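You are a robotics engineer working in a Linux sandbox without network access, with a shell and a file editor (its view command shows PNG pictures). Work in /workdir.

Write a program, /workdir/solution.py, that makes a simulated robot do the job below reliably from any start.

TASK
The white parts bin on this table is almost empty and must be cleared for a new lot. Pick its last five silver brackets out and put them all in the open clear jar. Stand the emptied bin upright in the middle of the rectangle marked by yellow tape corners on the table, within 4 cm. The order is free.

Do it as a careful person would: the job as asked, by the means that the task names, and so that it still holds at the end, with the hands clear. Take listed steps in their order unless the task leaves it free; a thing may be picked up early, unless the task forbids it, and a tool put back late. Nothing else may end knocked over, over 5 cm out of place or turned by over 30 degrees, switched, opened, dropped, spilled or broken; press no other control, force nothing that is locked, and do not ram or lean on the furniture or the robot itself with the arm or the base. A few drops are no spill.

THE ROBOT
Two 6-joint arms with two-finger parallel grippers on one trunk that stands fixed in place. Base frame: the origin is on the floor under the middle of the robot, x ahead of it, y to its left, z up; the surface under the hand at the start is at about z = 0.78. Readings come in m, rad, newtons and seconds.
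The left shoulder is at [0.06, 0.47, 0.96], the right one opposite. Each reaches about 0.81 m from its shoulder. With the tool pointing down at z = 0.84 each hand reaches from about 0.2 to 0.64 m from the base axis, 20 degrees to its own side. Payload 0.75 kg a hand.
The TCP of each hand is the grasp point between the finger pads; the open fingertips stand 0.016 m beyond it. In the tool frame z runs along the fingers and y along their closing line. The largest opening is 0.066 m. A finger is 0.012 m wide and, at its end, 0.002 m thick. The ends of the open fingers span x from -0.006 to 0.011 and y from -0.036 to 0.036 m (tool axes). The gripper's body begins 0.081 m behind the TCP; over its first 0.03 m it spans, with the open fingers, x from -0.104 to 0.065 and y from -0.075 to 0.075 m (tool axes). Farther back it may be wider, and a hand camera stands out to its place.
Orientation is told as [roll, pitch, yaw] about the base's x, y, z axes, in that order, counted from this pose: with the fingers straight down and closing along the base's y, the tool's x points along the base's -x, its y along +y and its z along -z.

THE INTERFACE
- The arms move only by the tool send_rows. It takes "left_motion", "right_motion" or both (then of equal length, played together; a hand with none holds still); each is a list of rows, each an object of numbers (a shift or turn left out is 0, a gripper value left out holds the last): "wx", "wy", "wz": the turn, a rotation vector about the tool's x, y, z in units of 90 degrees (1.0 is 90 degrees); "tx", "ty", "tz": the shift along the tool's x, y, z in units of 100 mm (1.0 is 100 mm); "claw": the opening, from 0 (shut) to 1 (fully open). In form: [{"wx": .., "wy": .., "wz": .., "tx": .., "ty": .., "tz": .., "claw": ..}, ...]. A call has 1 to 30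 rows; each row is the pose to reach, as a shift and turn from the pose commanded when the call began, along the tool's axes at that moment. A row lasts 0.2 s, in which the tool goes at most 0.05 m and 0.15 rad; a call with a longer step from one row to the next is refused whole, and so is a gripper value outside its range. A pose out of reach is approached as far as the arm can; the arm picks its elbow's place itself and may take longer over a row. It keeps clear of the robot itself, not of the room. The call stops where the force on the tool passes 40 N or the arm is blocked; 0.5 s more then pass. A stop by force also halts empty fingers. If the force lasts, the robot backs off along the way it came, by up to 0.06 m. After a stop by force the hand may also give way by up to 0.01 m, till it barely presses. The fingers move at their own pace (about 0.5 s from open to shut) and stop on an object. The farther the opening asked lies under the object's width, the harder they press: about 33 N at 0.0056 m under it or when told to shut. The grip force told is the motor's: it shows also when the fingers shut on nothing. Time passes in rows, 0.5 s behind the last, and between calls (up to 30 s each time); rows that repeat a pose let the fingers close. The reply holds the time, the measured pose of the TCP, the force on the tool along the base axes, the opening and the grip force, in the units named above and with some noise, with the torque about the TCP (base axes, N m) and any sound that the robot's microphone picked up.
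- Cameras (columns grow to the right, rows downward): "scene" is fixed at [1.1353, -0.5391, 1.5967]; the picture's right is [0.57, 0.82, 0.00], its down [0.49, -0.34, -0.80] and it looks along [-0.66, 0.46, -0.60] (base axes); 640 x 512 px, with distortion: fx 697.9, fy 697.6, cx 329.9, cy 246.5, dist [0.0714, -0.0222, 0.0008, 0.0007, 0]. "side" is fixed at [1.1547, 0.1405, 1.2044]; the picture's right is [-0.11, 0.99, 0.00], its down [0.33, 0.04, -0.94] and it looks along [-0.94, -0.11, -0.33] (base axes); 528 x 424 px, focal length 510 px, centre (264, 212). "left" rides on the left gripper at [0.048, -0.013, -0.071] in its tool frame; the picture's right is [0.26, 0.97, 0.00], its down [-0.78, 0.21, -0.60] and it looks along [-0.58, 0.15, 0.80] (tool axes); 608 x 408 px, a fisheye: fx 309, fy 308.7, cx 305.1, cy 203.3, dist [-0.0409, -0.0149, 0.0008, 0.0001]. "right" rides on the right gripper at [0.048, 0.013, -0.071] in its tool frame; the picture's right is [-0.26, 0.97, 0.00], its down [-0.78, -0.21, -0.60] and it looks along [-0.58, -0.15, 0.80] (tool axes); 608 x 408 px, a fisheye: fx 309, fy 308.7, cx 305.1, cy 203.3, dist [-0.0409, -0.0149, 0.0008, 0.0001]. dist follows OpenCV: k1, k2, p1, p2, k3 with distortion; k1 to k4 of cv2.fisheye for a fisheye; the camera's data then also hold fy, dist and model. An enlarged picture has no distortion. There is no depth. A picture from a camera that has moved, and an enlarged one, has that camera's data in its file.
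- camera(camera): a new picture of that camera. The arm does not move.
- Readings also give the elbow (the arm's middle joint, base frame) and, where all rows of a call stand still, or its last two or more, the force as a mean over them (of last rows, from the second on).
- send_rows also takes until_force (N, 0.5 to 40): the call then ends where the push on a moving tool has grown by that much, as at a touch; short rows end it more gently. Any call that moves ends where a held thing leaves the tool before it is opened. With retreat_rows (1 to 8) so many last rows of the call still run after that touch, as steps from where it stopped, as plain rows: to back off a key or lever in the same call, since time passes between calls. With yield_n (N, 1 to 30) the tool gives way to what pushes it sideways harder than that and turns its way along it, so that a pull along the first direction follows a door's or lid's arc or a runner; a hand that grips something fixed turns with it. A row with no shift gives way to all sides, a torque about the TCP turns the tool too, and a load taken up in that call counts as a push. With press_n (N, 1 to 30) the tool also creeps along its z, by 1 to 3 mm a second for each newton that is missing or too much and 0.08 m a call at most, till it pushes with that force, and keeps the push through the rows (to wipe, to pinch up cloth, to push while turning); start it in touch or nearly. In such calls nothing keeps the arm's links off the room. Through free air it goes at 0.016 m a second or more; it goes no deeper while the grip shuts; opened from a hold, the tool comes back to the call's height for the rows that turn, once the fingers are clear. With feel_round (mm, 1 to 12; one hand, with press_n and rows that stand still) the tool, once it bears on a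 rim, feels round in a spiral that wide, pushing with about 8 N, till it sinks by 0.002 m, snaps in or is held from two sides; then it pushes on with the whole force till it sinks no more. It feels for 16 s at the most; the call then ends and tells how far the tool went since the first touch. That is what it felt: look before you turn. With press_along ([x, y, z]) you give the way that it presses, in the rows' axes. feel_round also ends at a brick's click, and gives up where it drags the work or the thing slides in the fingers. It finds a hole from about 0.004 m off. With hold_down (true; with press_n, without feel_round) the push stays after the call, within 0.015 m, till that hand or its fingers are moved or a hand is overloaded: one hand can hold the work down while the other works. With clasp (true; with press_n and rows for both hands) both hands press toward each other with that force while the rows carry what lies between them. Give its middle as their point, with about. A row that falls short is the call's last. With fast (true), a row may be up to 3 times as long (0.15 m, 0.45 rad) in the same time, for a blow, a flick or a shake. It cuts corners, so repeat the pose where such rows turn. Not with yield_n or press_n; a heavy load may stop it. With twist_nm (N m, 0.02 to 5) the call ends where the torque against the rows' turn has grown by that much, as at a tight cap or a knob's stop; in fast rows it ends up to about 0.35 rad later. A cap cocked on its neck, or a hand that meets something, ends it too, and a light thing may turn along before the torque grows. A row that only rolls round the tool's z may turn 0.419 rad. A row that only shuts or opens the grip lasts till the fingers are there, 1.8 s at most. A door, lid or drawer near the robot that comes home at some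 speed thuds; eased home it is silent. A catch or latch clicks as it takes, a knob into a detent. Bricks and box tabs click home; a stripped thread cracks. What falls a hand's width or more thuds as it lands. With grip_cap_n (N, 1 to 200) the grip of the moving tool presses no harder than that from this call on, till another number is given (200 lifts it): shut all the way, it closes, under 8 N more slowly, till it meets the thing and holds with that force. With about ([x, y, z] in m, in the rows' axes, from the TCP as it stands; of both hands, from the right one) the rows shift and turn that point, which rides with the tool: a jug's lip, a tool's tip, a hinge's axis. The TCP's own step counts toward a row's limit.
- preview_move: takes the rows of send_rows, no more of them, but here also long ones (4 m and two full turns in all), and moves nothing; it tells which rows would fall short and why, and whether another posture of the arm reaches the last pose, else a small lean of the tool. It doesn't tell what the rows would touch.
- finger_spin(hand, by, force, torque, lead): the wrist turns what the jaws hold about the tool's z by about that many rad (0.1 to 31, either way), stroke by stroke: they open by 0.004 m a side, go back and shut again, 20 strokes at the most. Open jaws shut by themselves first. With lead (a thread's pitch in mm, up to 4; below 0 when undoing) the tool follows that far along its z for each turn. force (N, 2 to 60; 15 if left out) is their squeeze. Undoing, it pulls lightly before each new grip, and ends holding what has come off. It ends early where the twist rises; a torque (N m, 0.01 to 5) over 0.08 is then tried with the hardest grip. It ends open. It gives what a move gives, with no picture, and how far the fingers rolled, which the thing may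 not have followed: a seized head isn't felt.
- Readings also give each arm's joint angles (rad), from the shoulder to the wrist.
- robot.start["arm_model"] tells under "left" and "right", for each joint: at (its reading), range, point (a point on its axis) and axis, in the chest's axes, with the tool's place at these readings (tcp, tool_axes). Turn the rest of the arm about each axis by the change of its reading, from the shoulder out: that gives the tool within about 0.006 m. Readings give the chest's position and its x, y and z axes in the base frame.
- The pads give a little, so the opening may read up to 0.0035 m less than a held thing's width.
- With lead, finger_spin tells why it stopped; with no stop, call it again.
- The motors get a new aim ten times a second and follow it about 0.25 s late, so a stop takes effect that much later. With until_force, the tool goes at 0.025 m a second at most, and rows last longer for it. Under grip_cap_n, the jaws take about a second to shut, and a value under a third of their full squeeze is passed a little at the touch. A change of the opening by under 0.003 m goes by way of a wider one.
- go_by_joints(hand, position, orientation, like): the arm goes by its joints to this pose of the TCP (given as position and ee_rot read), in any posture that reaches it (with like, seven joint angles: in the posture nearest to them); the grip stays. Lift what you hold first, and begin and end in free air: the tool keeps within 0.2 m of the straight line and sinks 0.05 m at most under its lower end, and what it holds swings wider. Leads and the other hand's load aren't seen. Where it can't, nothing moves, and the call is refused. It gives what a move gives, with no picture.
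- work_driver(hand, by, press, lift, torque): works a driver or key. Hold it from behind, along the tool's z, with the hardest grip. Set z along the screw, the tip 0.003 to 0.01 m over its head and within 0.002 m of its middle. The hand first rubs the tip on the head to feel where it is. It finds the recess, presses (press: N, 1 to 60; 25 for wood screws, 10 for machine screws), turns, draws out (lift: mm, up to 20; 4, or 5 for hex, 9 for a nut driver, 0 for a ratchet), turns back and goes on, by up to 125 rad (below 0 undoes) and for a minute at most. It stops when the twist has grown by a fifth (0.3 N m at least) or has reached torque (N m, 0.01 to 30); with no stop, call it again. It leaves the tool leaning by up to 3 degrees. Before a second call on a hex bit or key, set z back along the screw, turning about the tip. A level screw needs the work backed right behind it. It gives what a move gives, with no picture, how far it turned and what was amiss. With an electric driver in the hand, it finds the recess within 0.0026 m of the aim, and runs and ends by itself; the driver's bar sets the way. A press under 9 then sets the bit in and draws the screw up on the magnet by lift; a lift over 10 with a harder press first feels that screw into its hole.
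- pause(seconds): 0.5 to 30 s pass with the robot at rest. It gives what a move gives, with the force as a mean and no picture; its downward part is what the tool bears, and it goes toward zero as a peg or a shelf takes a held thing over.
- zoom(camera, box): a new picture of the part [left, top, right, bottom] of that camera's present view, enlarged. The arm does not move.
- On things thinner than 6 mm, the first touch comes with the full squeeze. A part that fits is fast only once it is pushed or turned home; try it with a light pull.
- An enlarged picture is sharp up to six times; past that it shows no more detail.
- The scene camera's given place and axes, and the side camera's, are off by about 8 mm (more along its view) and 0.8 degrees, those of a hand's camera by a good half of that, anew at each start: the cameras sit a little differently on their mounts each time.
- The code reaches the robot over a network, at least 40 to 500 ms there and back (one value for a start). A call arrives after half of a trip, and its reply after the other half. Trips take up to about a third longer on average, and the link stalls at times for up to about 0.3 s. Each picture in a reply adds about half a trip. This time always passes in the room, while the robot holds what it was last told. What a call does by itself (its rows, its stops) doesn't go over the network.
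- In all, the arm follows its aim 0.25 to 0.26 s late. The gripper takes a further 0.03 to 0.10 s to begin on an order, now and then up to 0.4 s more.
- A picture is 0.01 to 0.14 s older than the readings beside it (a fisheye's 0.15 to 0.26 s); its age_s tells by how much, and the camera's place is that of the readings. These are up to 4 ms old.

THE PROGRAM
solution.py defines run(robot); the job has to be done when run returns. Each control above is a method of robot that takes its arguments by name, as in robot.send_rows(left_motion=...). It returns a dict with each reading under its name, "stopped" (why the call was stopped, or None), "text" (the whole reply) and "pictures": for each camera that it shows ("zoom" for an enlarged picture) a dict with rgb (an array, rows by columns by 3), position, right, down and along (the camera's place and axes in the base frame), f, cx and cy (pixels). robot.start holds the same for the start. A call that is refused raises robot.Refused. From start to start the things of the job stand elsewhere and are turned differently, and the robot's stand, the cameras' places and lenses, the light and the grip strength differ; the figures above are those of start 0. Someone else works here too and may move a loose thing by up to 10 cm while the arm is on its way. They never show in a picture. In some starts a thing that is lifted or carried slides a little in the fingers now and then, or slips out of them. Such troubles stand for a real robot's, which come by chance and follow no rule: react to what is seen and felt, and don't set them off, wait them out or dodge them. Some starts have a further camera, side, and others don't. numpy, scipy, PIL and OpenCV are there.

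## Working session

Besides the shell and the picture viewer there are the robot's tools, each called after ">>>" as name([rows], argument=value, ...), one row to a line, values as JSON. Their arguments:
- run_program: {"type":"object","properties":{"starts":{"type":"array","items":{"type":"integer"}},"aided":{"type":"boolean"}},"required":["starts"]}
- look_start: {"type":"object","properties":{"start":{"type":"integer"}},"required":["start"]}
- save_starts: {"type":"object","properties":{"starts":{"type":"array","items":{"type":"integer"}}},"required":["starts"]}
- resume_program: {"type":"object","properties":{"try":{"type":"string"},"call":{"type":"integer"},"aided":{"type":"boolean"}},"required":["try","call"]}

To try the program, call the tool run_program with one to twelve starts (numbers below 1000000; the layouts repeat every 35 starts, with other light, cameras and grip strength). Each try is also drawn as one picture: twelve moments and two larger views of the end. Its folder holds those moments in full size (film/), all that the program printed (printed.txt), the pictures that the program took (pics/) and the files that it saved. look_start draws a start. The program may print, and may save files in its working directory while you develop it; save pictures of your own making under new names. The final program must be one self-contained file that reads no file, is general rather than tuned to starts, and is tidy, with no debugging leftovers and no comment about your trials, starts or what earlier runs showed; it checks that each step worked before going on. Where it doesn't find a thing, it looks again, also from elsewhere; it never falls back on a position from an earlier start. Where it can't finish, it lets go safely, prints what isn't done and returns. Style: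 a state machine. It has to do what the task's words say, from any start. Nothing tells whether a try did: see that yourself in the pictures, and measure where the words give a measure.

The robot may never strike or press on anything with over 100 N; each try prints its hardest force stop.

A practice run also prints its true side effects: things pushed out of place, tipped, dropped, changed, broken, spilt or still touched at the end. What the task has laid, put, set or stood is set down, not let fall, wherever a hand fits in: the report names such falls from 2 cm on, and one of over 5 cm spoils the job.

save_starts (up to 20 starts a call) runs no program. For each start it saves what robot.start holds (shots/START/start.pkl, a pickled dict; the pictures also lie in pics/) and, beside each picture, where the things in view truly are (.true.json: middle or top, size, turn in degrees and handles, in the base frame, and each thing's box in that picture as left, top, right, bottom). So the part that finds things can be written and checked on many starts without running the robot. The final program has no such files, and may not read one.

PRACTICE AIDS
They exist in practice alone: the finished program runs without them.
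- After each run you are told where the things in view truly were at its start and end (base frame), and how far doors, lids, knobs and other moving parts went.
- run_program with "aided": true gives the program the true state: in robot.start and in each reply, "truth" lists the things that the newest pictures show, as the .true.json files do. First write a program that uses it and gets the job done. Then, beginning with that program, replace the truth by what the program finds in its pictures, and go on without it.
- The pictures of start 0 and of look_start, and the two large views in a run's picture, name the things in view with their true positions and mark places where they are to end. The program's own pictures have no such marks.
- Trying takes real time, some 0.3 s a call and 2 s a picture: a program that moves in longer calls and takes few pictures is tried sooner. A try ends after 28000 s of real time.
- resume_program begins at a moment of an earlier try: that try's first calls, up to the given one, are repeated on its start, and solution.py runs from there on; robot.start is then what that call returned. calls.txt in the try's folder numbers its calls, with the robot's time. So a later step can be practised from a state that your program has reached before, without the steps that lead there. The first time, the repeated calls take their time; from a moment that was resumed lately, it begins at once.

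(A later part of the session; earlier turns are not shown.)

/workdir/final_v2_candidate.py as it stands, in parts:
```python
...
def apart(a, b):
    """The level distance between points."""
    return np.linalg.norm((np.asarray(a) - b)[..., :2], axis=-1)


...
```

>>> run_program(starts=[350,1051,7002,14003,21004,35005,42010,49012,63013,70019,140027,700032])

```text
start 350: the program ran to its end; ended at 222 s after 153 calls; force stops 0; side effects: none; picture: runs/037_start350/film.png
truly, at the start (base frame, m): steel bracket middle [0.398, 0.1, 0.824], turned 0.0 degrees; sample jar middle [0.398, -0.031, 0.821], turned 178.0 degrees; steel bracket middle [0.398, 0.127, 0.824], turned 0.0 degrees; steel bracket middle [0.398, 0.073, 0.824], turned 0.0 degrees; steel bracket middle [0.442, 0.118, 0.824], turned 0.0 degrees; steel bracket middle [0.442, 0.082, 0.824], turned 0.0 degrees; white parts bin middle [0.42, 0.1, 0.813], turned -90.0 degrees; yellow tape marks top [0.578, 0.02, 0.78], turned -90.0 degrees; jar lid middle [0.4, -0.15, 0.787], turned -90.0 degrees
truly, at the end (base frame, m): steel bracket middle [0.407, -0.043, 0.789], turned -51.0 degrees; sample jar middle [0.398, -0.031, 0.821], turned 178.0 degrees; steel bracket middle [0.392, -0.018, 0.796], turned 132.0 degrees; steel bracket middle [0.39, -0.018, 0.789], turned 136.0 degrees; steel bracket middle [0.405, -0.044, 0.791], turned -51.0 degrees; steel bracket middle [0.385, -0.034, 0.789], turned 137.0 degrees; white parts bin middle [0.558, 0.023, 0.813], turned -89.0 degrees; yellow tape marks top [0.578, 0.02, 0.78], turned -90.0 degrees; jar lid middle [0.4, -0.15, 0.787], turned -90.0 degrees
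truly, parts that move: left cupboard right door turns from 0 (shut) to 100 (open) degrees: 0 at the start, 0 to 0 on the way, 0 at the end; index button slides from 0 (shut) to 3 (open) mm: -0 at the start, -0 to -0 on the way, -0 at the end

start 1051: the program ran to its end; ended at 204 s after 151 calls; force stops 0; side effects: none; picture: runs/037_start1051/film.png
truly, at the start (base frame, m): steel bracket middle [0.398, 0.05, 0.824], turned 0.0 degrees; sample jar middle [0.394, -0.101, 0.821], turned -115.0 degrees; steel bracket middle [0.398, 0.077, 0.824], turned 0.0 degrees; steel bracket middle [0.398, 0.023, 0.824], turned 0.0 degrees; steel bracket middle [0.442, 0.068, 0.824], turned 0.0 degrees; steel bracket middle [0.442, 0.032, 0.824], turned 0.0 degrees; white parts bin middle [0.42, 0.05, 0.813], turned -90.0 degrees; yellow tape marks top [0.578, -0.03, 0.78], turned -90.0 degrees; jar lid middle [0.4, -0.2, 0.787], turned -90.0 degrees; rusty bracket middle [0.65, 0.265, 0.784], turned -127.0 degrees
truly, at the end (base frame, m): steel bracket middle [0.378, -0.12, 0.791], turned -21.0 degrees; sample jar middle [0.394, -0.101, 0.821], turned -115.0 degrees; steel bracket middle [0.413, -0.107, 0.788], turned 71.0 degrees; steel bracket middle [0.386, -0.102, 0.791], turned -98.0 degrees; steel bracket middle [0.394, -0.12, 0.794], turned -18.0 degrees; steel bracket middle [0.417, -0.106, 0.8], turned -106.0 degrees; white parts bin middle [0.556, -0.031, 0.813], turned -91.0 degrees; yellow tape marks top [0.578, -0.03, 0.78], turned -90.0 degrees; jar lid middle [0.4, -0.2, 0.787], turned -90.0 degrees
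truly, parts that move: lamp button slides from 0 (shut) to 2 (open) mm: -0 at the start, -0 to -0 on the way, -0 at the end; left cupboard right door turns from 0 (shut) to 100 (open) degrees: 0 at the start, 0 to 0 on the way, 0 at the end; index button slides from 0 (shut) to 3 (open) mm: -0 at the start, -0 to -0 on the way, -0 at the end

start 7002: the program ran to its end; ended at 238 s after 165 calls; force stops 0; side effects: none; picture: runs/037_start7002/film.png
truly, at the start (base frame, m): steel bracket middle [0.398, 0.05, 0.824], turned 0.0 degrees; sample jar middle [0.405, -0.076, 0.821], turned -100.0 degrees; steel bracket middle [0.398, 0.077, 0.824], turned 0.0 degrees; steel bracket middle [0.398, 0.023, 0.824], turned 0.0 degrees; steel bracket middle [0.442, 0.068, 0.824], turned 0.0 degrees; steel bracket middle [0.442, 0.032, 0.824], turned 0.0 degrees; white parts bin middle [0.42, 0.05, 0.813], turned -90.0 degrees; yellow tape marks top [0.578, -0.03, 0.78], turned -90.0 degrees; jar lid middle [0.4, -0.2, 0.787], turned -90.0 degrees
truly, at the end (base frame, m): steel bracket middle [0.413, -0.087, 0.79], turned -56.0 degrees; sample jar middle [0.405, -0.076, 0.821], turned -100.0 degrees; steel bracket middle [0.412, -0.09, 0.788], turned -56.0 degrees; steel bracket middle [0.408, -0.079, 0.792], turned -56.0 degrees; steel bracket middle [0.408, -0.076, 0.794], turned -56.0 degrees; steel bracket middle [0.401, -0.071, 0.796], turned -63.0 degrees; white parts bin middle [0.568, -0.031, 0.813], turned -93.0 degrees; yellow tape marks top [0.578, -0.03, 0.78], turned -90.0 degrees; jar lid middle [0.4, -0.2, 0.787], turned -90.0 degrees
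truly, parts that move: left cupboard right door turns from 0 (shut) to 100 (open) degrees: 0 at the start, 0 to 0 on the way, 0 at the end; index button slides from 0 (shut) to 3 (open) mm: -0 at the start, -0 to -0 on the way, -0 at the end

start 14003: the program ran to its end; ended at 223 s after 155 calls; force stops 0; side effects: none; picture: runs/037_start14003/film.png
truly, at the start (base frame, m): steel bracket middle [0.398, 0.05, 0.824], turned 0.0 degrees; sample jar middle [0.395, -0.095, 0.821], turned 76.0 degrees; steel bracket middle [0.398, 0.077, 0.824], turned 0.0 degrees; steel bracket middle [0.398, 0.023, 0.824], turned 0.0 degrees; steel bracket middle [0.442, 0.068, 0.824], turned 0.0 degrees; steel bracket middle [0.442, 0.032, 0.824], turned 0.0 degrees; white parts bin middle [0.42, 0.05, 0.813], turned -90.0 degrees; yellow tape marks top [0.578, -0.03, 0.78], turned -90.0 degrees; jar lid middle [0.4, -0.2, 0.787], turned -90.0 degrees; rusty bracket middle [0.65, 0.265, 0.784], turned -127.0 degrees; pocket tray middle [0.582, 0.43, 0.784], turned -90.0 degrees
truly, at the end (base frame, m): steel bracket middle [0.395, -0.103, 0.788], turned -48.0 degrees; sample jar middle [0.396, -0.094, 0.821], turned 76.0 degrees; steel bracket middle [0.415, -0.087, 0.788], turned 113.0 degrees; steel bracket middle [0.397, -0.095, 0.791], turned -61.0 degrees; steel bracket middle [0.398, -0.086, 0.792], turned -59.0 degrees; steel bracket middle [0.418, -0.102, 0.794], turned -114.0 degrees; white parts bin middle [0.556, -0.029, 0.813], turned -90.0 degrees; yellow tape marks top [0.578, -0.03, 0.78], turned -90.0 degrees; jar lid middle [0.4, -0.2, 0.787], turned -90.0 degrees
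truly, parts that move: lamp button slides from 0 (shut) to 2 (open) mm: -0 at the start, -0 to -0 on the way, -0 at the end; left cupboard right door turns from 0 (shut) to 100 (open) degrees: 0 at the start, 0 to 0 on the way, 0 at the end; index button slides from 0 (shut) to 3 (open) mm: -0 at the start, -0 to -0 on the way, -0 at the end

start 21004: the program ran to its end; ended at 191 s after 151 calls; force stops 0; side effects: none; picture: runs/037_start21004/film.png
truly, at the start (base frame, m): steel bracket middle [0.398, 0.1, 0.824], turned 0.0 degrees; sample jar middle [0.406, -0.03, 0.821], turned -80.0 degrees; steel bracket middle [0.398, 0.127, 0.824], turned 0.0 degrees; steel bracket middle [0.398, 0.073, 0.824], turned 0.0 degrees; steel bracket middle [0.442, 0.118, 0.824], turned 0.0 degrees; steel bracket middle [0.442, 0.082, 0.824], turned 0.0 degrees; white parts bin middle [0.42, 0.1, 0.813], turned -90.0 degrees; yellow tape marks top [0.578, 0.02, 0.78], turned -90.0 degrees; jar lid middle [0.4, -0.15, 0.787], turned -90.0 degrees
truly, at the end (base frame, m): steel bracket middle [0.423, -0.032, 0.788], turned -56.0 degrees; sample jar middle [0.406, -0.03, 0.821], turned -80.0 degrees; steel bracket middle [0.399, -0.043, 0.788], turned -87.0 degrees; steel bracket middle [0.393, -0.023, 0.789], turned -97.0 degrees; steel bracket middle [0.412, -0.039, 0.792], turned -27.0 degrees; steel bracket middle [0.422, -0.031, 0.791], turned -55.0 degrees; white parts bin middle [0.56, 0.016, 0.813], turned -90.0 degrees; yellow tape marks top [0.578, 0.02, 0.78], turned -90.0 degrees; jar lid middle [0.4, -0.15, 0.787], turned -90.0 degrees
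truly, parts that move: left cupboard right door turns from 0 (shut) to 100 (open) degrees: 0 at the start, 0 to 0 on the way, 0 at the end; index button slides from 0 (shut) to 3 (open) mm: -0 at the start, -0 to -0 on the way, -0 at the end

start 35005: the program ran to its end; ended at 244 s after 165 calls; force stops 0; side effects: none; picture: runs/037_start35005/film.png
truly, at the start (base frame, m): steel bracket middle [0.398, 0.1, 0.824], turned 0.0 degrees; sample jar middle [0.405, -0.031, 0.821], turned 67.0 degrees; steel bracket middle [0.398, 0.127, 0.824], turned 0.0 degrees; steel bracket middle [0.398, 0.073, 0.824], turned 0.0 degrees; steel bracket middle [0.442, 0.118, 0.824], turned 0.0 degrees; steel bracket middle [0.442, 0.082, 0.824], turned 0.0 degrees; white parts bin middle [0.42, 0.1, 0.813], turned -90.0 degrees; yellow tape marks top [0.578, 0.02, 0.78], turned -90.0 degrees; jar lid middle [0.4, -0.15, 0.787], turned -90.0 degrees; rusty bracket middle [0.65, 0.315, 0.784], turned -127.0 degrees; pocket tray middle [0.582, 0.48, 0.784], turned -90.0 degrees
truly, at the end (base frame, m): steel bracket middle [0.398, -0.017, 0.789], turned -66.0 degrees; sample jar middle [0.405, -0.031, 0.821], turned 67.0 degrees; steel bracket middle [0.42, -0.032, 0.79], turned -13.0 degrees; steel bracket middle [0.415, -0.05, 0.789], turned 28.0 degrees; steel bracket middle [0.395, -0.05, 0.79], turned -27.0 degrees; steel bracket middle [0.404, -0.044, 0.791], turned -45.0 degrees; white parts bin middle [0.574, 0.023, 0.813], turned -91.0 degrees; yellow tape marks top [0.578, 0.02, 0.78], turned -90.0 degrees; jar lid middle [0.4, -0.15, 0.787], turned -90.0 degrees
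truly, parts that move: left cupboard right door turns from 0 (shut) to 100 (open) degrees: 0 at the start, 0 to 0 on the way, 0 at the end; index button slides from 0 (shut) to 3 (open) mm: -0 at the start, -0 to -0 on the way, -0 at the end

start 42010: the program ran to its end; ended at 203 s after 157 calls; force stops 0; side effects: none; picture: runs/037_start42010/film.png
truly, at the start (base frame, m): steel bracket middle [0.398, 0.1, 0.824], turned 0.0 degrees; sample jar middle [0.407, -0.032, 0.821], turned 103.0 degrees; steel bracket middle [0.398, 0.127, 0.824], turned 0.0 degrees; steel bracket middle [0.398, 0.073, 0.824], turned 0.0 degrees; steel bracket middle [0.442, 0.118, 0.824], turned 0.0 degrees; steel bracket middle [0.442, 0.082, 0.824], turned 0.0 degrees; white parts bin middle [0.42, 0.1, 0.813], turned -90.0 degrees; yellow tape marks top [0.578, 0.02, 0.78], turned -90.0 degrees; jar lid middle [0.4, -0.15, 0.787], turned -90.0 degrees
truly, at the end (base frame, m): steel bracket middle [0.406, -0.033, 0.79], turned -52.0 degrees; sample jar middle [0.407, -0.032, 0.821], turned 103.0 degrees; steel bracket middle [0.409, -0.036, 0.788], turned -59.0 degrees; steel bracket middle [0.398, -0.025, 0.792], turned -76.0 degrees; steel bracket middle [0.4, -0.052, 0.791], turned -19.0 degrees; white parts bin middle [0.558, 0.018, 0.813], turned -89.0 degrees; yellow tape marks top [0.578, 0.02, 0.78], turned -90.0 degrees; jar lid middle [0.4, -0.15, 0.787], turned -90.0 degrees
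truly, parts that move: lamp button slides from 0 (shut) to 2 (open) mm: -0 at the start, -0 to -0 on the way, -0 at the end; left cupboard right door turns from 0 (shut) to 100 (open) degrees: 0 at the start, 0 to 0 on the way, 0 at the end; index button slides from 0 (shut) to 3 (open) mm: -0 at the start, -0 to -0 on the way, -0 at the end

start 49012: the program ran to its end; ended at 242 s after 157 calls; force stops 0; side effects: none; picture: runs/037_start49012/film.png
truly, at the start (base frame, m): steel bracket middle [0.398, 0.05, 0.824], turned 0.0 degrees; sample jar middle [0.404, -0.086, 0.821], turned -104.0 degrees; steel bracket middle [0.398, 0.077, 0.824], turned 0.0 degrees; steel bracket middle [0.398, 0.023, 0.824], turned 0.0 degrees; steel bracket middle [0.442, 0.068, 0.824], turned 0.0 degrees; steel bracket middle [0.442, 0.032, 0.824], turned 0.0 degrees; white parts bin middle [0.42, 0.05, 0.813], turned -90.0 degrees; yellow tape marks top [0.578, -0.03, 0.78], turned -90.0 degrees; jar lid middle [0.4, -0.2, 0.787], turned -90.0 degrees; rusty bracket middle [0.65, 0.265, 0.784], turned -127.0 degrees
truly, at the end (base frame, m): steel bracket middle [0.405, -0.088, 0.792], turned -59.0 degrees; sample jar middle [0.404, -0.086, 0.821], turned -104.0 degrees; steel bracket middle [0.408, -0.091, 0.788], turned -58.0 degrees; steel bracket middle [0.395, -0.073, 0.788], turned -59.0 degrees; steel bracket middle [0.418, -0.102, 0.799], turned -58.0 degrees; white parts bin middle [0.561, -0.03, 0.813], turned -88.0 degrees; yellow tape marks top [0.578, -0.03, 0.78], turned -90.0 degrees; jar lid middle [0.4, -0.2, 0.787], turned -90.0 degrees
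truly, parts that move: left cupboard right door turns from 0 (shut) to 100 (open) degrees: 0 at the start, 0 to 0 on the way, 0 at the end; index button slides from 0 (shut) to 3 (open) mm: -0 at the start, -0 to -0 on the way, -0 at the end

start 63013: the program ran to its end; ended at 243 s after 156 calls; force stops 0; side effects: none; picture: runs/037_start63013/film.png
truly, at the start (base frame, m): steel bracket middle [0.398, 0.05, 0.824], turned 0.0 degrees; sample jar middle [0.402, -0.083, 0.821], turned 5.0 degrees; steel bracket middle [0.398, 0.077, 0.824], turned 0.0 degrees; steel bracket middle [0.398, 0.023, 0.824], turned 0.0 degrees; steel bracket middle [0.442, 0.068, 0.824], turned 0.0 degrees; steel bracket middle [0.442, 0.032, 0.824], turned 0.0 degrees; white parts bin middle [0.42, 0.05, 0.813], turned -90.0 degrees; yellow tape marks top [0.578, -0.03, 0.78], turned -90.0 degrees; jar lid middle [0.4, -0.2, 0.787], turned -90.0 degrees; rusty bracket middle [0.65, 0.265, 0.784], turned -127.0 degrees
truly, at the end (base frame, m): steel bracket middle [0.402, -0.098, 0.791], turned -102.0 degrees; sample jar middle [0.402, -0.083, 0.821], turned 5.0 degrees; steel bracket middle [0.419, -0.096, 0.789], turned 51.0 degrees; steel bracket middle [0.395, -0.071, 0.792], turned -54.0 degrees; steel bracket middle [0.39, -0.097, 0.793], turned -12.0 degrees; steel bracket middle [0.409, -0.088, 0.803], turned -57.0 degrees; white parts bin middle [0.56, -0.027, 0.813], turned -89.0 degrees; yellow tape marks top [0.578, -0.03, 0.78], turned -90.0 degrees; jar lid middle [0.4, -0.2, 0.787], turned -90.0 degrees
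truly, parts that move: lamp button slides from 0 (shut) to 2 (open) mm: -0 at the start, -0 to -0 on the way, -0 at the end; left cupboard right door turns from 0 (shut) to 100 (open) degrees: 0 at the start, 0 to 0 on the way, 0 at the end; index button slides from 0 (shut) to 3 (open) mm: -0 at the start, -0 to -0 on the way, -0 at the end; reset button slides from 0 (shut) to 3 (open) mm: -0 at the start, -0 to -0 on the way, -0 at the end

start 70019: the program ran to its end; ended at 231 s after 157 calls; force stops 0; side effects: none; picture: runs/037_start70019/film.png
truly, at the start (base frame, m): steel bracket middle [0.398, 0.05, 0.824], turned 0.0 degrees; sample jar middle [0.398, -0.095, 0.821], turned 180.0 degrees; steel bracket middle [0.398, 0.077, 0.824], turned 0.0 degrees; steel bracket middle [0.398, 0.023, 0.824], turned 0.0 degrees; steel bracket middle [0.442, 0.068, 0.824], turned 0.0 degrees; steel bracket middle [0.442, 0.032, 0.824], turned 0.0 degrees; white parts bin middle [0.42, 0.05, 0.813], turned -90.0 degrees; yellow tape marks top [0.578, -0.03, 0.78], turned -90.0 degrees; jar lid middle [0.4, -0.2, 0.787], turned -90.0 degrees; rusty bracket middle [0.65, 0.265, 0.784], turned -127.0 degrees
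truly, at the end (base frame, m): steel bracket middle [0.401, -0.091, 0.79], turned -36.0 degrees; sample jar middle [0.398, -0.095, 0.821], turned 180.0 degrees; steel bracket middle [0.399, -0.1, 0.788], turned 110.0 degrees; steel bracket middle [0.381, -0.098, 0.788], turned -93.0 degrees; steel bracket middle [0.39, -0.115, 0.791], turned -16.0 degrees; steel bracket middle [0.397, -0.094, 0.799], turned -58.0 degrees; white parts bin middle [0.561, -0.033, 0.813], turned -88.0 degrees; yellow tape marks top [0.578, -0.03, 0.78], turned -90.0 degrees; jar lid middle [0.4, -0.2, 0.787], turned -90.0 degrees
truly, parts that move: lamp button slides from 0 (shut) to 2 (open) mm: -0 at the start, -0 to -0 on the way, -0 at the end; left cupboard right door turns from 0 (shut) to 100 (open) degrees: 0 at the start, 0 to 0 on the way, 0 at the end

start 140027: the program ran to its end; ended at 207 s after 152 calls; force stops 0; side effects: none; picture: runs/037_start140027/film.png
truly, at the start (base frame, m): steel bracket middle [0.398, 0.05, 0.824], turned 0.0 degrees; sample jar middle [0.403, -0.09, 0.821], turned -87.0 degrees; steel bracket middle [0.398, 0.077, 0.824], turned 0.0 degrees; steel bracket middle [0.398, 0.023, 0.824], turned 0.0 degrees; steel bracket middle [0.442, 0.068, 0.824], turned 0.0 degrees; steel bracket middle [0.442, 0.032, 0.824], turned 0.0 degrees; white parts bin middle [0.42, 0.05, 0.813], turned -90.0 degrees; yellow tape marks top [0.578, -0.03, 0.78], turned -90.0 degrees; jar lid middle [0.4, -0.2, 0.787], turned -90.0 degrees
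truly, at the end (base frame, m): steel bracket middle [0.402, -0.074, 0.791], turned -42.0 degrees; sample jar middle [0.404, -0.089, 0.821], turned -87.0 degrees; steel bracket middle [0.417, -0.072, 0.791], turned -43.0 degrees; steel bracket middle [0.411, -0.1, 0.798], turned -61.0 degrees; white parts bin middle [0.559, -0.039, 0.813], turned -91.0 degrees; yellow tape marks top [0.578, -0.03, 0.78], turned -90.0 degrees; jar lid middle [0.4, -0.2, 0.787], turned -90.0 degrees
truly, parts that move: lamp button slides from 0 (shut) to 2 (open) mm: -0 at the start, -0 to -0 on the way, -0 at the end; left cupboard right door turns from 0 (shut) to 100 (open) degrees: 0 at the start, 0 to 0 on the way, 0 at the end; index button slides from 0 (shut) to 3 (open) mm: -0 at the start, -0 to -0 on the way, -0 at the end

start 700032: the program ran to its end; ended at 218 s after 166 calls; force stops 0; side effects: none; picture: runs/037_start700032/film.png
truly, at the start (base frame, m): steel bracket middle [0.398, 0.05, 0.824], turned 0.0 degrees; sample jar middle [0.405, -0.109, 0.821], turned -84.0 degrees; steel bracket middle [0.398, 0.077, 0.824], turned 0.0 degrees; steel bracket middle [0.398, 0.023, 0.824], turned 0.0 degrees; steel bracket middle [0.442, 0.068, 0.824], turned 0.0 degrees; steel bracket middle [0.442, 0.032, 0.824], turned 0.0 degrees; white parts bin middle [0.42, 0.05, 0.813], turned -90.0 degrees; yellow tape marks top [0.578, -0.03, 0.78], turned -90.0 degrees; jar lid middle [0.4, -0.2, 0.787], turned -90.0 degrees; rusty bracket middle [0.65, 0.265, 0.784], turned -127.0 degrees; pocket tray middle [0.582, 0.43, 0.784], turned -90.0 degrees; black bracket middle [0.705, 0.315, 0.784], turned -65.0 degrees
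truly, at the end (base frame, m): steel bracket middle [0.428, -0.099, 0.788], turned -83.0 degrees; sample jar middle [0.406, -0.102, 0.821], turned -87.0 degrees; steel bracket middle [0.388, -0.093, 0.788], turned 67.0 degrees; steel bracket middle [0.414, -0.105, 0.789], turned 134.0 degrees; steel bracket middle [0.388, -0.114, 0.789], turned -55.0 degrees; steel bracket middle [0.4, -0.107, 0.794], turned -42.0 degrees; white parts bin middle [0.571, -0.031, 0.813], turned -91.0 degrees; yellow tape marks top [0.578, -0.03, 0.78], turned -90.0 degrees; jar lid middle [0.4, -0.2, 0.787], turned -90.0 degrees
truly, parts that move: lamp button slides from 0 (shut) to 2 (open) mm: -0 at the start, -0 to -0 on the way, -0 at the end; left cupboard right door turns from 0 (shut) to 100 (open) degrees: 0 at the start, 0 to 0 on the way, 0 at the end; index button slides from 0 (shut) to 3 (open) mm: -0 at the start, -0 to -0 on the way, -0 at the end
```

```bash
cd /workdir && md5sum solution.py final_v2_candidate.py && cp final_v2_candidate.py final_v2.py && for s in 42010 49012 140027; do tail -1 runs/037_start$s/calls.txt; done; for d in runs/037_*; do echo $d printed: $(wc -c < $d/printed.txt); done
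cp final_v2.py solution.py && cat >> solution.py <<'E'


def run(robot):
    seen = {}
    for cam in ("scene", "side", "right", "left"):
        try:
            T = robot.camera(camera=cam).get("truth", [])
        except robot.Refused:
            continue
        for t in T:
            if t["name"] in ("steel bracket", "sample jar"):
                seen[(t["name"], tuple(t["centre"]))] = t
    jar = [c for n, c in seen if n == "sample jar"][0]
    print("jar", jar, "brackets (mm from jar axis, z):",
          [(round(1000 * float(apart(c, np.array(jar)))), c[2]) for n, c in seen if n == "steel bracket"])
E
```

```text
c2e2dcef440f3b6bc3397d19f2340088  solution.py
c2e2dcef440f3b6bc3397d19f2340088  final_v2_candidate.py
157 202.4 s camera
157 241.8 s camera
152 207.1 s camera
runs/037_start1051 printed: 0
runs/037_start140027 printed: 0
runs/037_start14003 printed: 0
runs/037_start21004 printed: 0
runs/037_start350 printed: 0
runs/037_start35005 printed: 0
runs/037_start42010 printed: 0
runs/037_start49012 printed: 0
runs/037_start63013 printed: 0
runs/037_start700032 printed: 0
runs/037_start70019 printed: 0
runs/037_start7002 printed: 0
```

>>> resume_program(try="037_start42010", call=157, aided=true)

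```text
start 42010: the program ran to its end; ended at 203 s after 4 calls; force stops 0; side effects: none; picture: runs/038_start42010/film.png
truly, at the start (base frame, m): steel bracket middle [0.398, 0.1, 0.824], turned 0.0 degrees; sample jar middle [0.407, -0.032, 0.821], turned 103.0 degrees; steel bracket middle [0.398, 0.127, 0.824], turned 0.0 degrees; steel bracket middle [0.398, 0.073, 0.824], turned 0.0 degrees; steel bracket middle [0.442, 0.118, 0.824], turned 0.0 degrees; steel bracket middle [0.442, 0.082, 0.824], turned 0.0 degrees; white parts bin middle [0.42, 0.1, 0.813], turned -90.0 degrees; yellow tape marks top [0.578, 0.02, 0.78], turned -90.0 degrees; jar lid middle [0.4, -0.15, 0.787], turned -90.0 degrees
truly, at the end (base frame, m): steel bracket middle [0.406, -0.033, 0.79], turned -52.0 degrees; sample jar middle [0.407, -0.032, 0.821], turned 103.0 degrees; steel bracket middle [0.409, -0.036, 0.788], turned -59.0 degrees; steel bracket middle [0.398, -0.025, 0.792], turned -76.0 degrees; steel bracket middle [0.4, -0.052, 0.791], turned -19.0 degrees; white parts bin middle [0.558, 0.018, 0.813], turned -89.0 degrees; yellow tape marks top [0.578, 0.02, 0.78], turned -90.0 degrees; jar lid middle [0.4, -0.15, 0.787], turned -90.0 degrees
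truly, parts that move: lamp button slides from 0 (shut) to 2 (open) mm: -0 at the start, -0 to -0 on the way, -0 at the end; left cupboard right door turns from 0 (shut) to 100 (open) degrees: 0 at the start, 0 to 0 on the way, 0 at the end; index button slides from 0 (shut) to 3 (open) mm: -0 at the start, -0 to -0 on the way, -0 at the end
jar (0.407, -0.032, 0.821) brackets (mm from jar axis, z): [(1, 0.79), (22, 0.791), (4, 0.788), (11, 0.792), (21, 0.791)]
```

>>> resume_program(try="037_start49012", call=157, aided=true)

```text
start 49012: the program ran to its end; ended at 244 s after 4 calls; force stops 0; side effects: none; picture: runs/039_start49012/film.png
truly, at the start (base frame, m): steel bracket middle [0.398, 0.05, 0.824], turned 0.0 degrees; sample jar middle [0.404, -0.086, 0.821], turned -104.0 degrees; steel bracket middle [0.398, 0.077, 0.824], turned 0.0 degrees; steel bracket middle [0.398, 0.023, 0.824], turned 0.0 degrees; steel bracket middle [0.442, 0.068, 0.824], turned 0.0 degrees; steel bracket middle [0.442, 0.032, 0.824], turned 0.0 degrees; white parts bin middle [0.42, 0.05, 0.813], turned -90.0 degrees; yellow tape marks top [0.578, -0.03, 0.78], turned -90.0 degrees; jar lid middle [0.4, -0.2, 0.787], turned -90.0 degrees; rusty bracket middle [0.65, 0.265, 0.784], turned -127.0 degrees
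truly, at the end (base frame, m): steel bracket middle [0.405, -0.088, 0.792], turned -59.0 degrees; sample jar middle [0.404, -0.086, 0.821], turned -104.0 degrees; steel bracket middle [0.408, -0.091, 0.788], turned -58.0 degrees; steel bracket middle [0.408, -0.089, 0.79], turned -58.0 degrees; steel bracket middle [0.395, -0.073, 0.788], turned -59.0 degrees; steel bracket middle [0.418, -0.102, 0.799], turned -58.0 degrees; white parts bin middle [0.561, -0.03, 0.813], turned -88.0 degrees; jar lid middle [0.4, -0.2, 0.787], turned -90.0 degrees
truly, parts that move: left cupboard right door turns from 0 (shut) to 100 (open) degrees: 0 at the start, 0 to 0 on the way, 0 at the end; index button slides from 0 (shut) to 3 (open) mm: -0 at the start, -0 to -0 on the way, -0 at the end
jar (0.404, -0.086, 0.821) brackets (mm from jar axis, z): [(2, 0.792), (6, 0.788), (5, 0.79), (16, 0.788), (21, 0.799)]
```

>>> resume_program(try="037_start140027", call=152, aided=true)

```text
start 140027: the program ran to its end; ended at 208 s after 4 calls; force stops 0; side effects: none; picture: runs/040_start140027/film.png
truly, at the start (base frame, m): steel bracket middle [0.398, 0.05, 0.824], turned 0.0 degrees; sample jar middle [0.403, -0.09, 0.821], turned -87.0 degrees; steel bracket middle [0.398, 0.077, 0.824], turned 0.0 degrees; steel bracket middle [0.398, 0.023, 0.824], turned 0.0 degrees; steel bracket middle [0.442, 0.068, 0.824], turned 0.0 degrees; steel bracket middle [0.442, 0.032, 0.824], turned 0.0 degrees; white parts bin middle [0.42, 0.05, 0.813], turned -90.0 degrees; yellow tape marks top [0.578, -0.03, 0.78], turned -90.0 degrees; jar lid middle [0.4, -0.2, 0.787], turned -90.0 degrees
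truly, at the end (base frame, m): steel bracket middle [0.402, -0.074, 0.791], turned -42.0 degrees; sample jar middle [0.404, -0.089, 0.821], turned -87.0 degrees; steel bracket middle [0.409, -0.104, 0.795], turned -73.0 degrees; steel bracket middle [0.417, -0.072, 0.791], turned -43.0 degrees; steel bracket middle [0.411, -0.1, 0.798], turned -61.0 degrees; white parts bin middle [0.559, -0.039, 0.813], turned -91.0 degrees; jar lid middle [0.4, -0.2, 0.787], turned -90.0 degrees
truly, parts that move: left cupboard right door turns from 0 (shut) to 100 (open) degrees: 0 at the start, 0 to 0 on the way, 0 at the end; index button slides from 0 (shut) to 3 (open) mm: -0 at the start, -0 to -0 on the way, -0 at the end
jar (0.404, -0.089, 0.821) brackets (mm from jar axis, z): [(15, 0.791), (7, 0.789), (16, 0.795), (21, 0.791), (13, 0.798)]
```

```bash
cd /workdir && cp final_v2.py solution.py && md5sum solution.py runs/037_start350/solution.py
```

```text
c2e2dcef440f3b6bc3397d19f2340088  solution.py
c2e2dcef440f3b6bc3397d19f2340088  runs/037_start350/solution.py
```

View /workdir/runs/037_start700032/film.png

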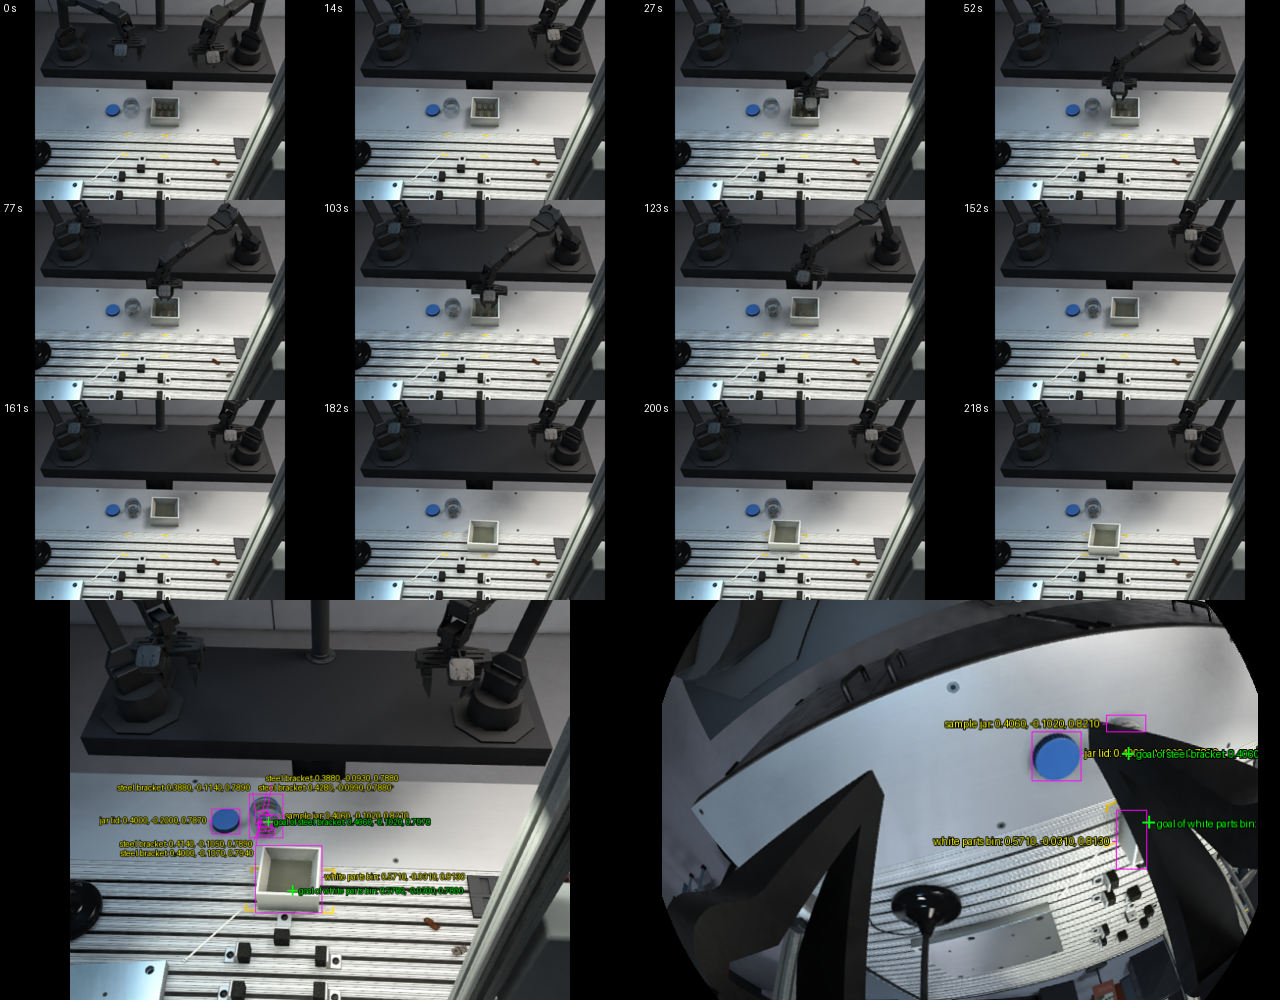

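```bash
cd /workdir && python3 - <<'E'
import numpy as np
B=[(.558,.023,.02),(.556,-.031,-.03),(.568,-.031,-.03),(.556,-.029,-.03),(.56,.016,.02),(.574,.023,.02),(.558,.018,.02),(.561,-.03,-.03),(.56,-.027,-.03),(.561,-.033,-.03),(.559,-.039,-.03),(.571,-.031,-.03)]
print([round(1000*np.hypot(x-.578,y-t)) for x,y,t in B])
E
grep -c "^def run" solution.py; grep -n "TRACE\|DBG\|truth\|pickle\|open(" solution.py; tail -4 solution.py; md5sum solution.py
```

```text
[20, 22, 10, 22, 18, 5, 20, 17, 18, 17, 21, 7]
1


def run(robot):
    Job(robot).run()
c2e2dcef440f3b6bc3397d19f2340088  solution.py
```

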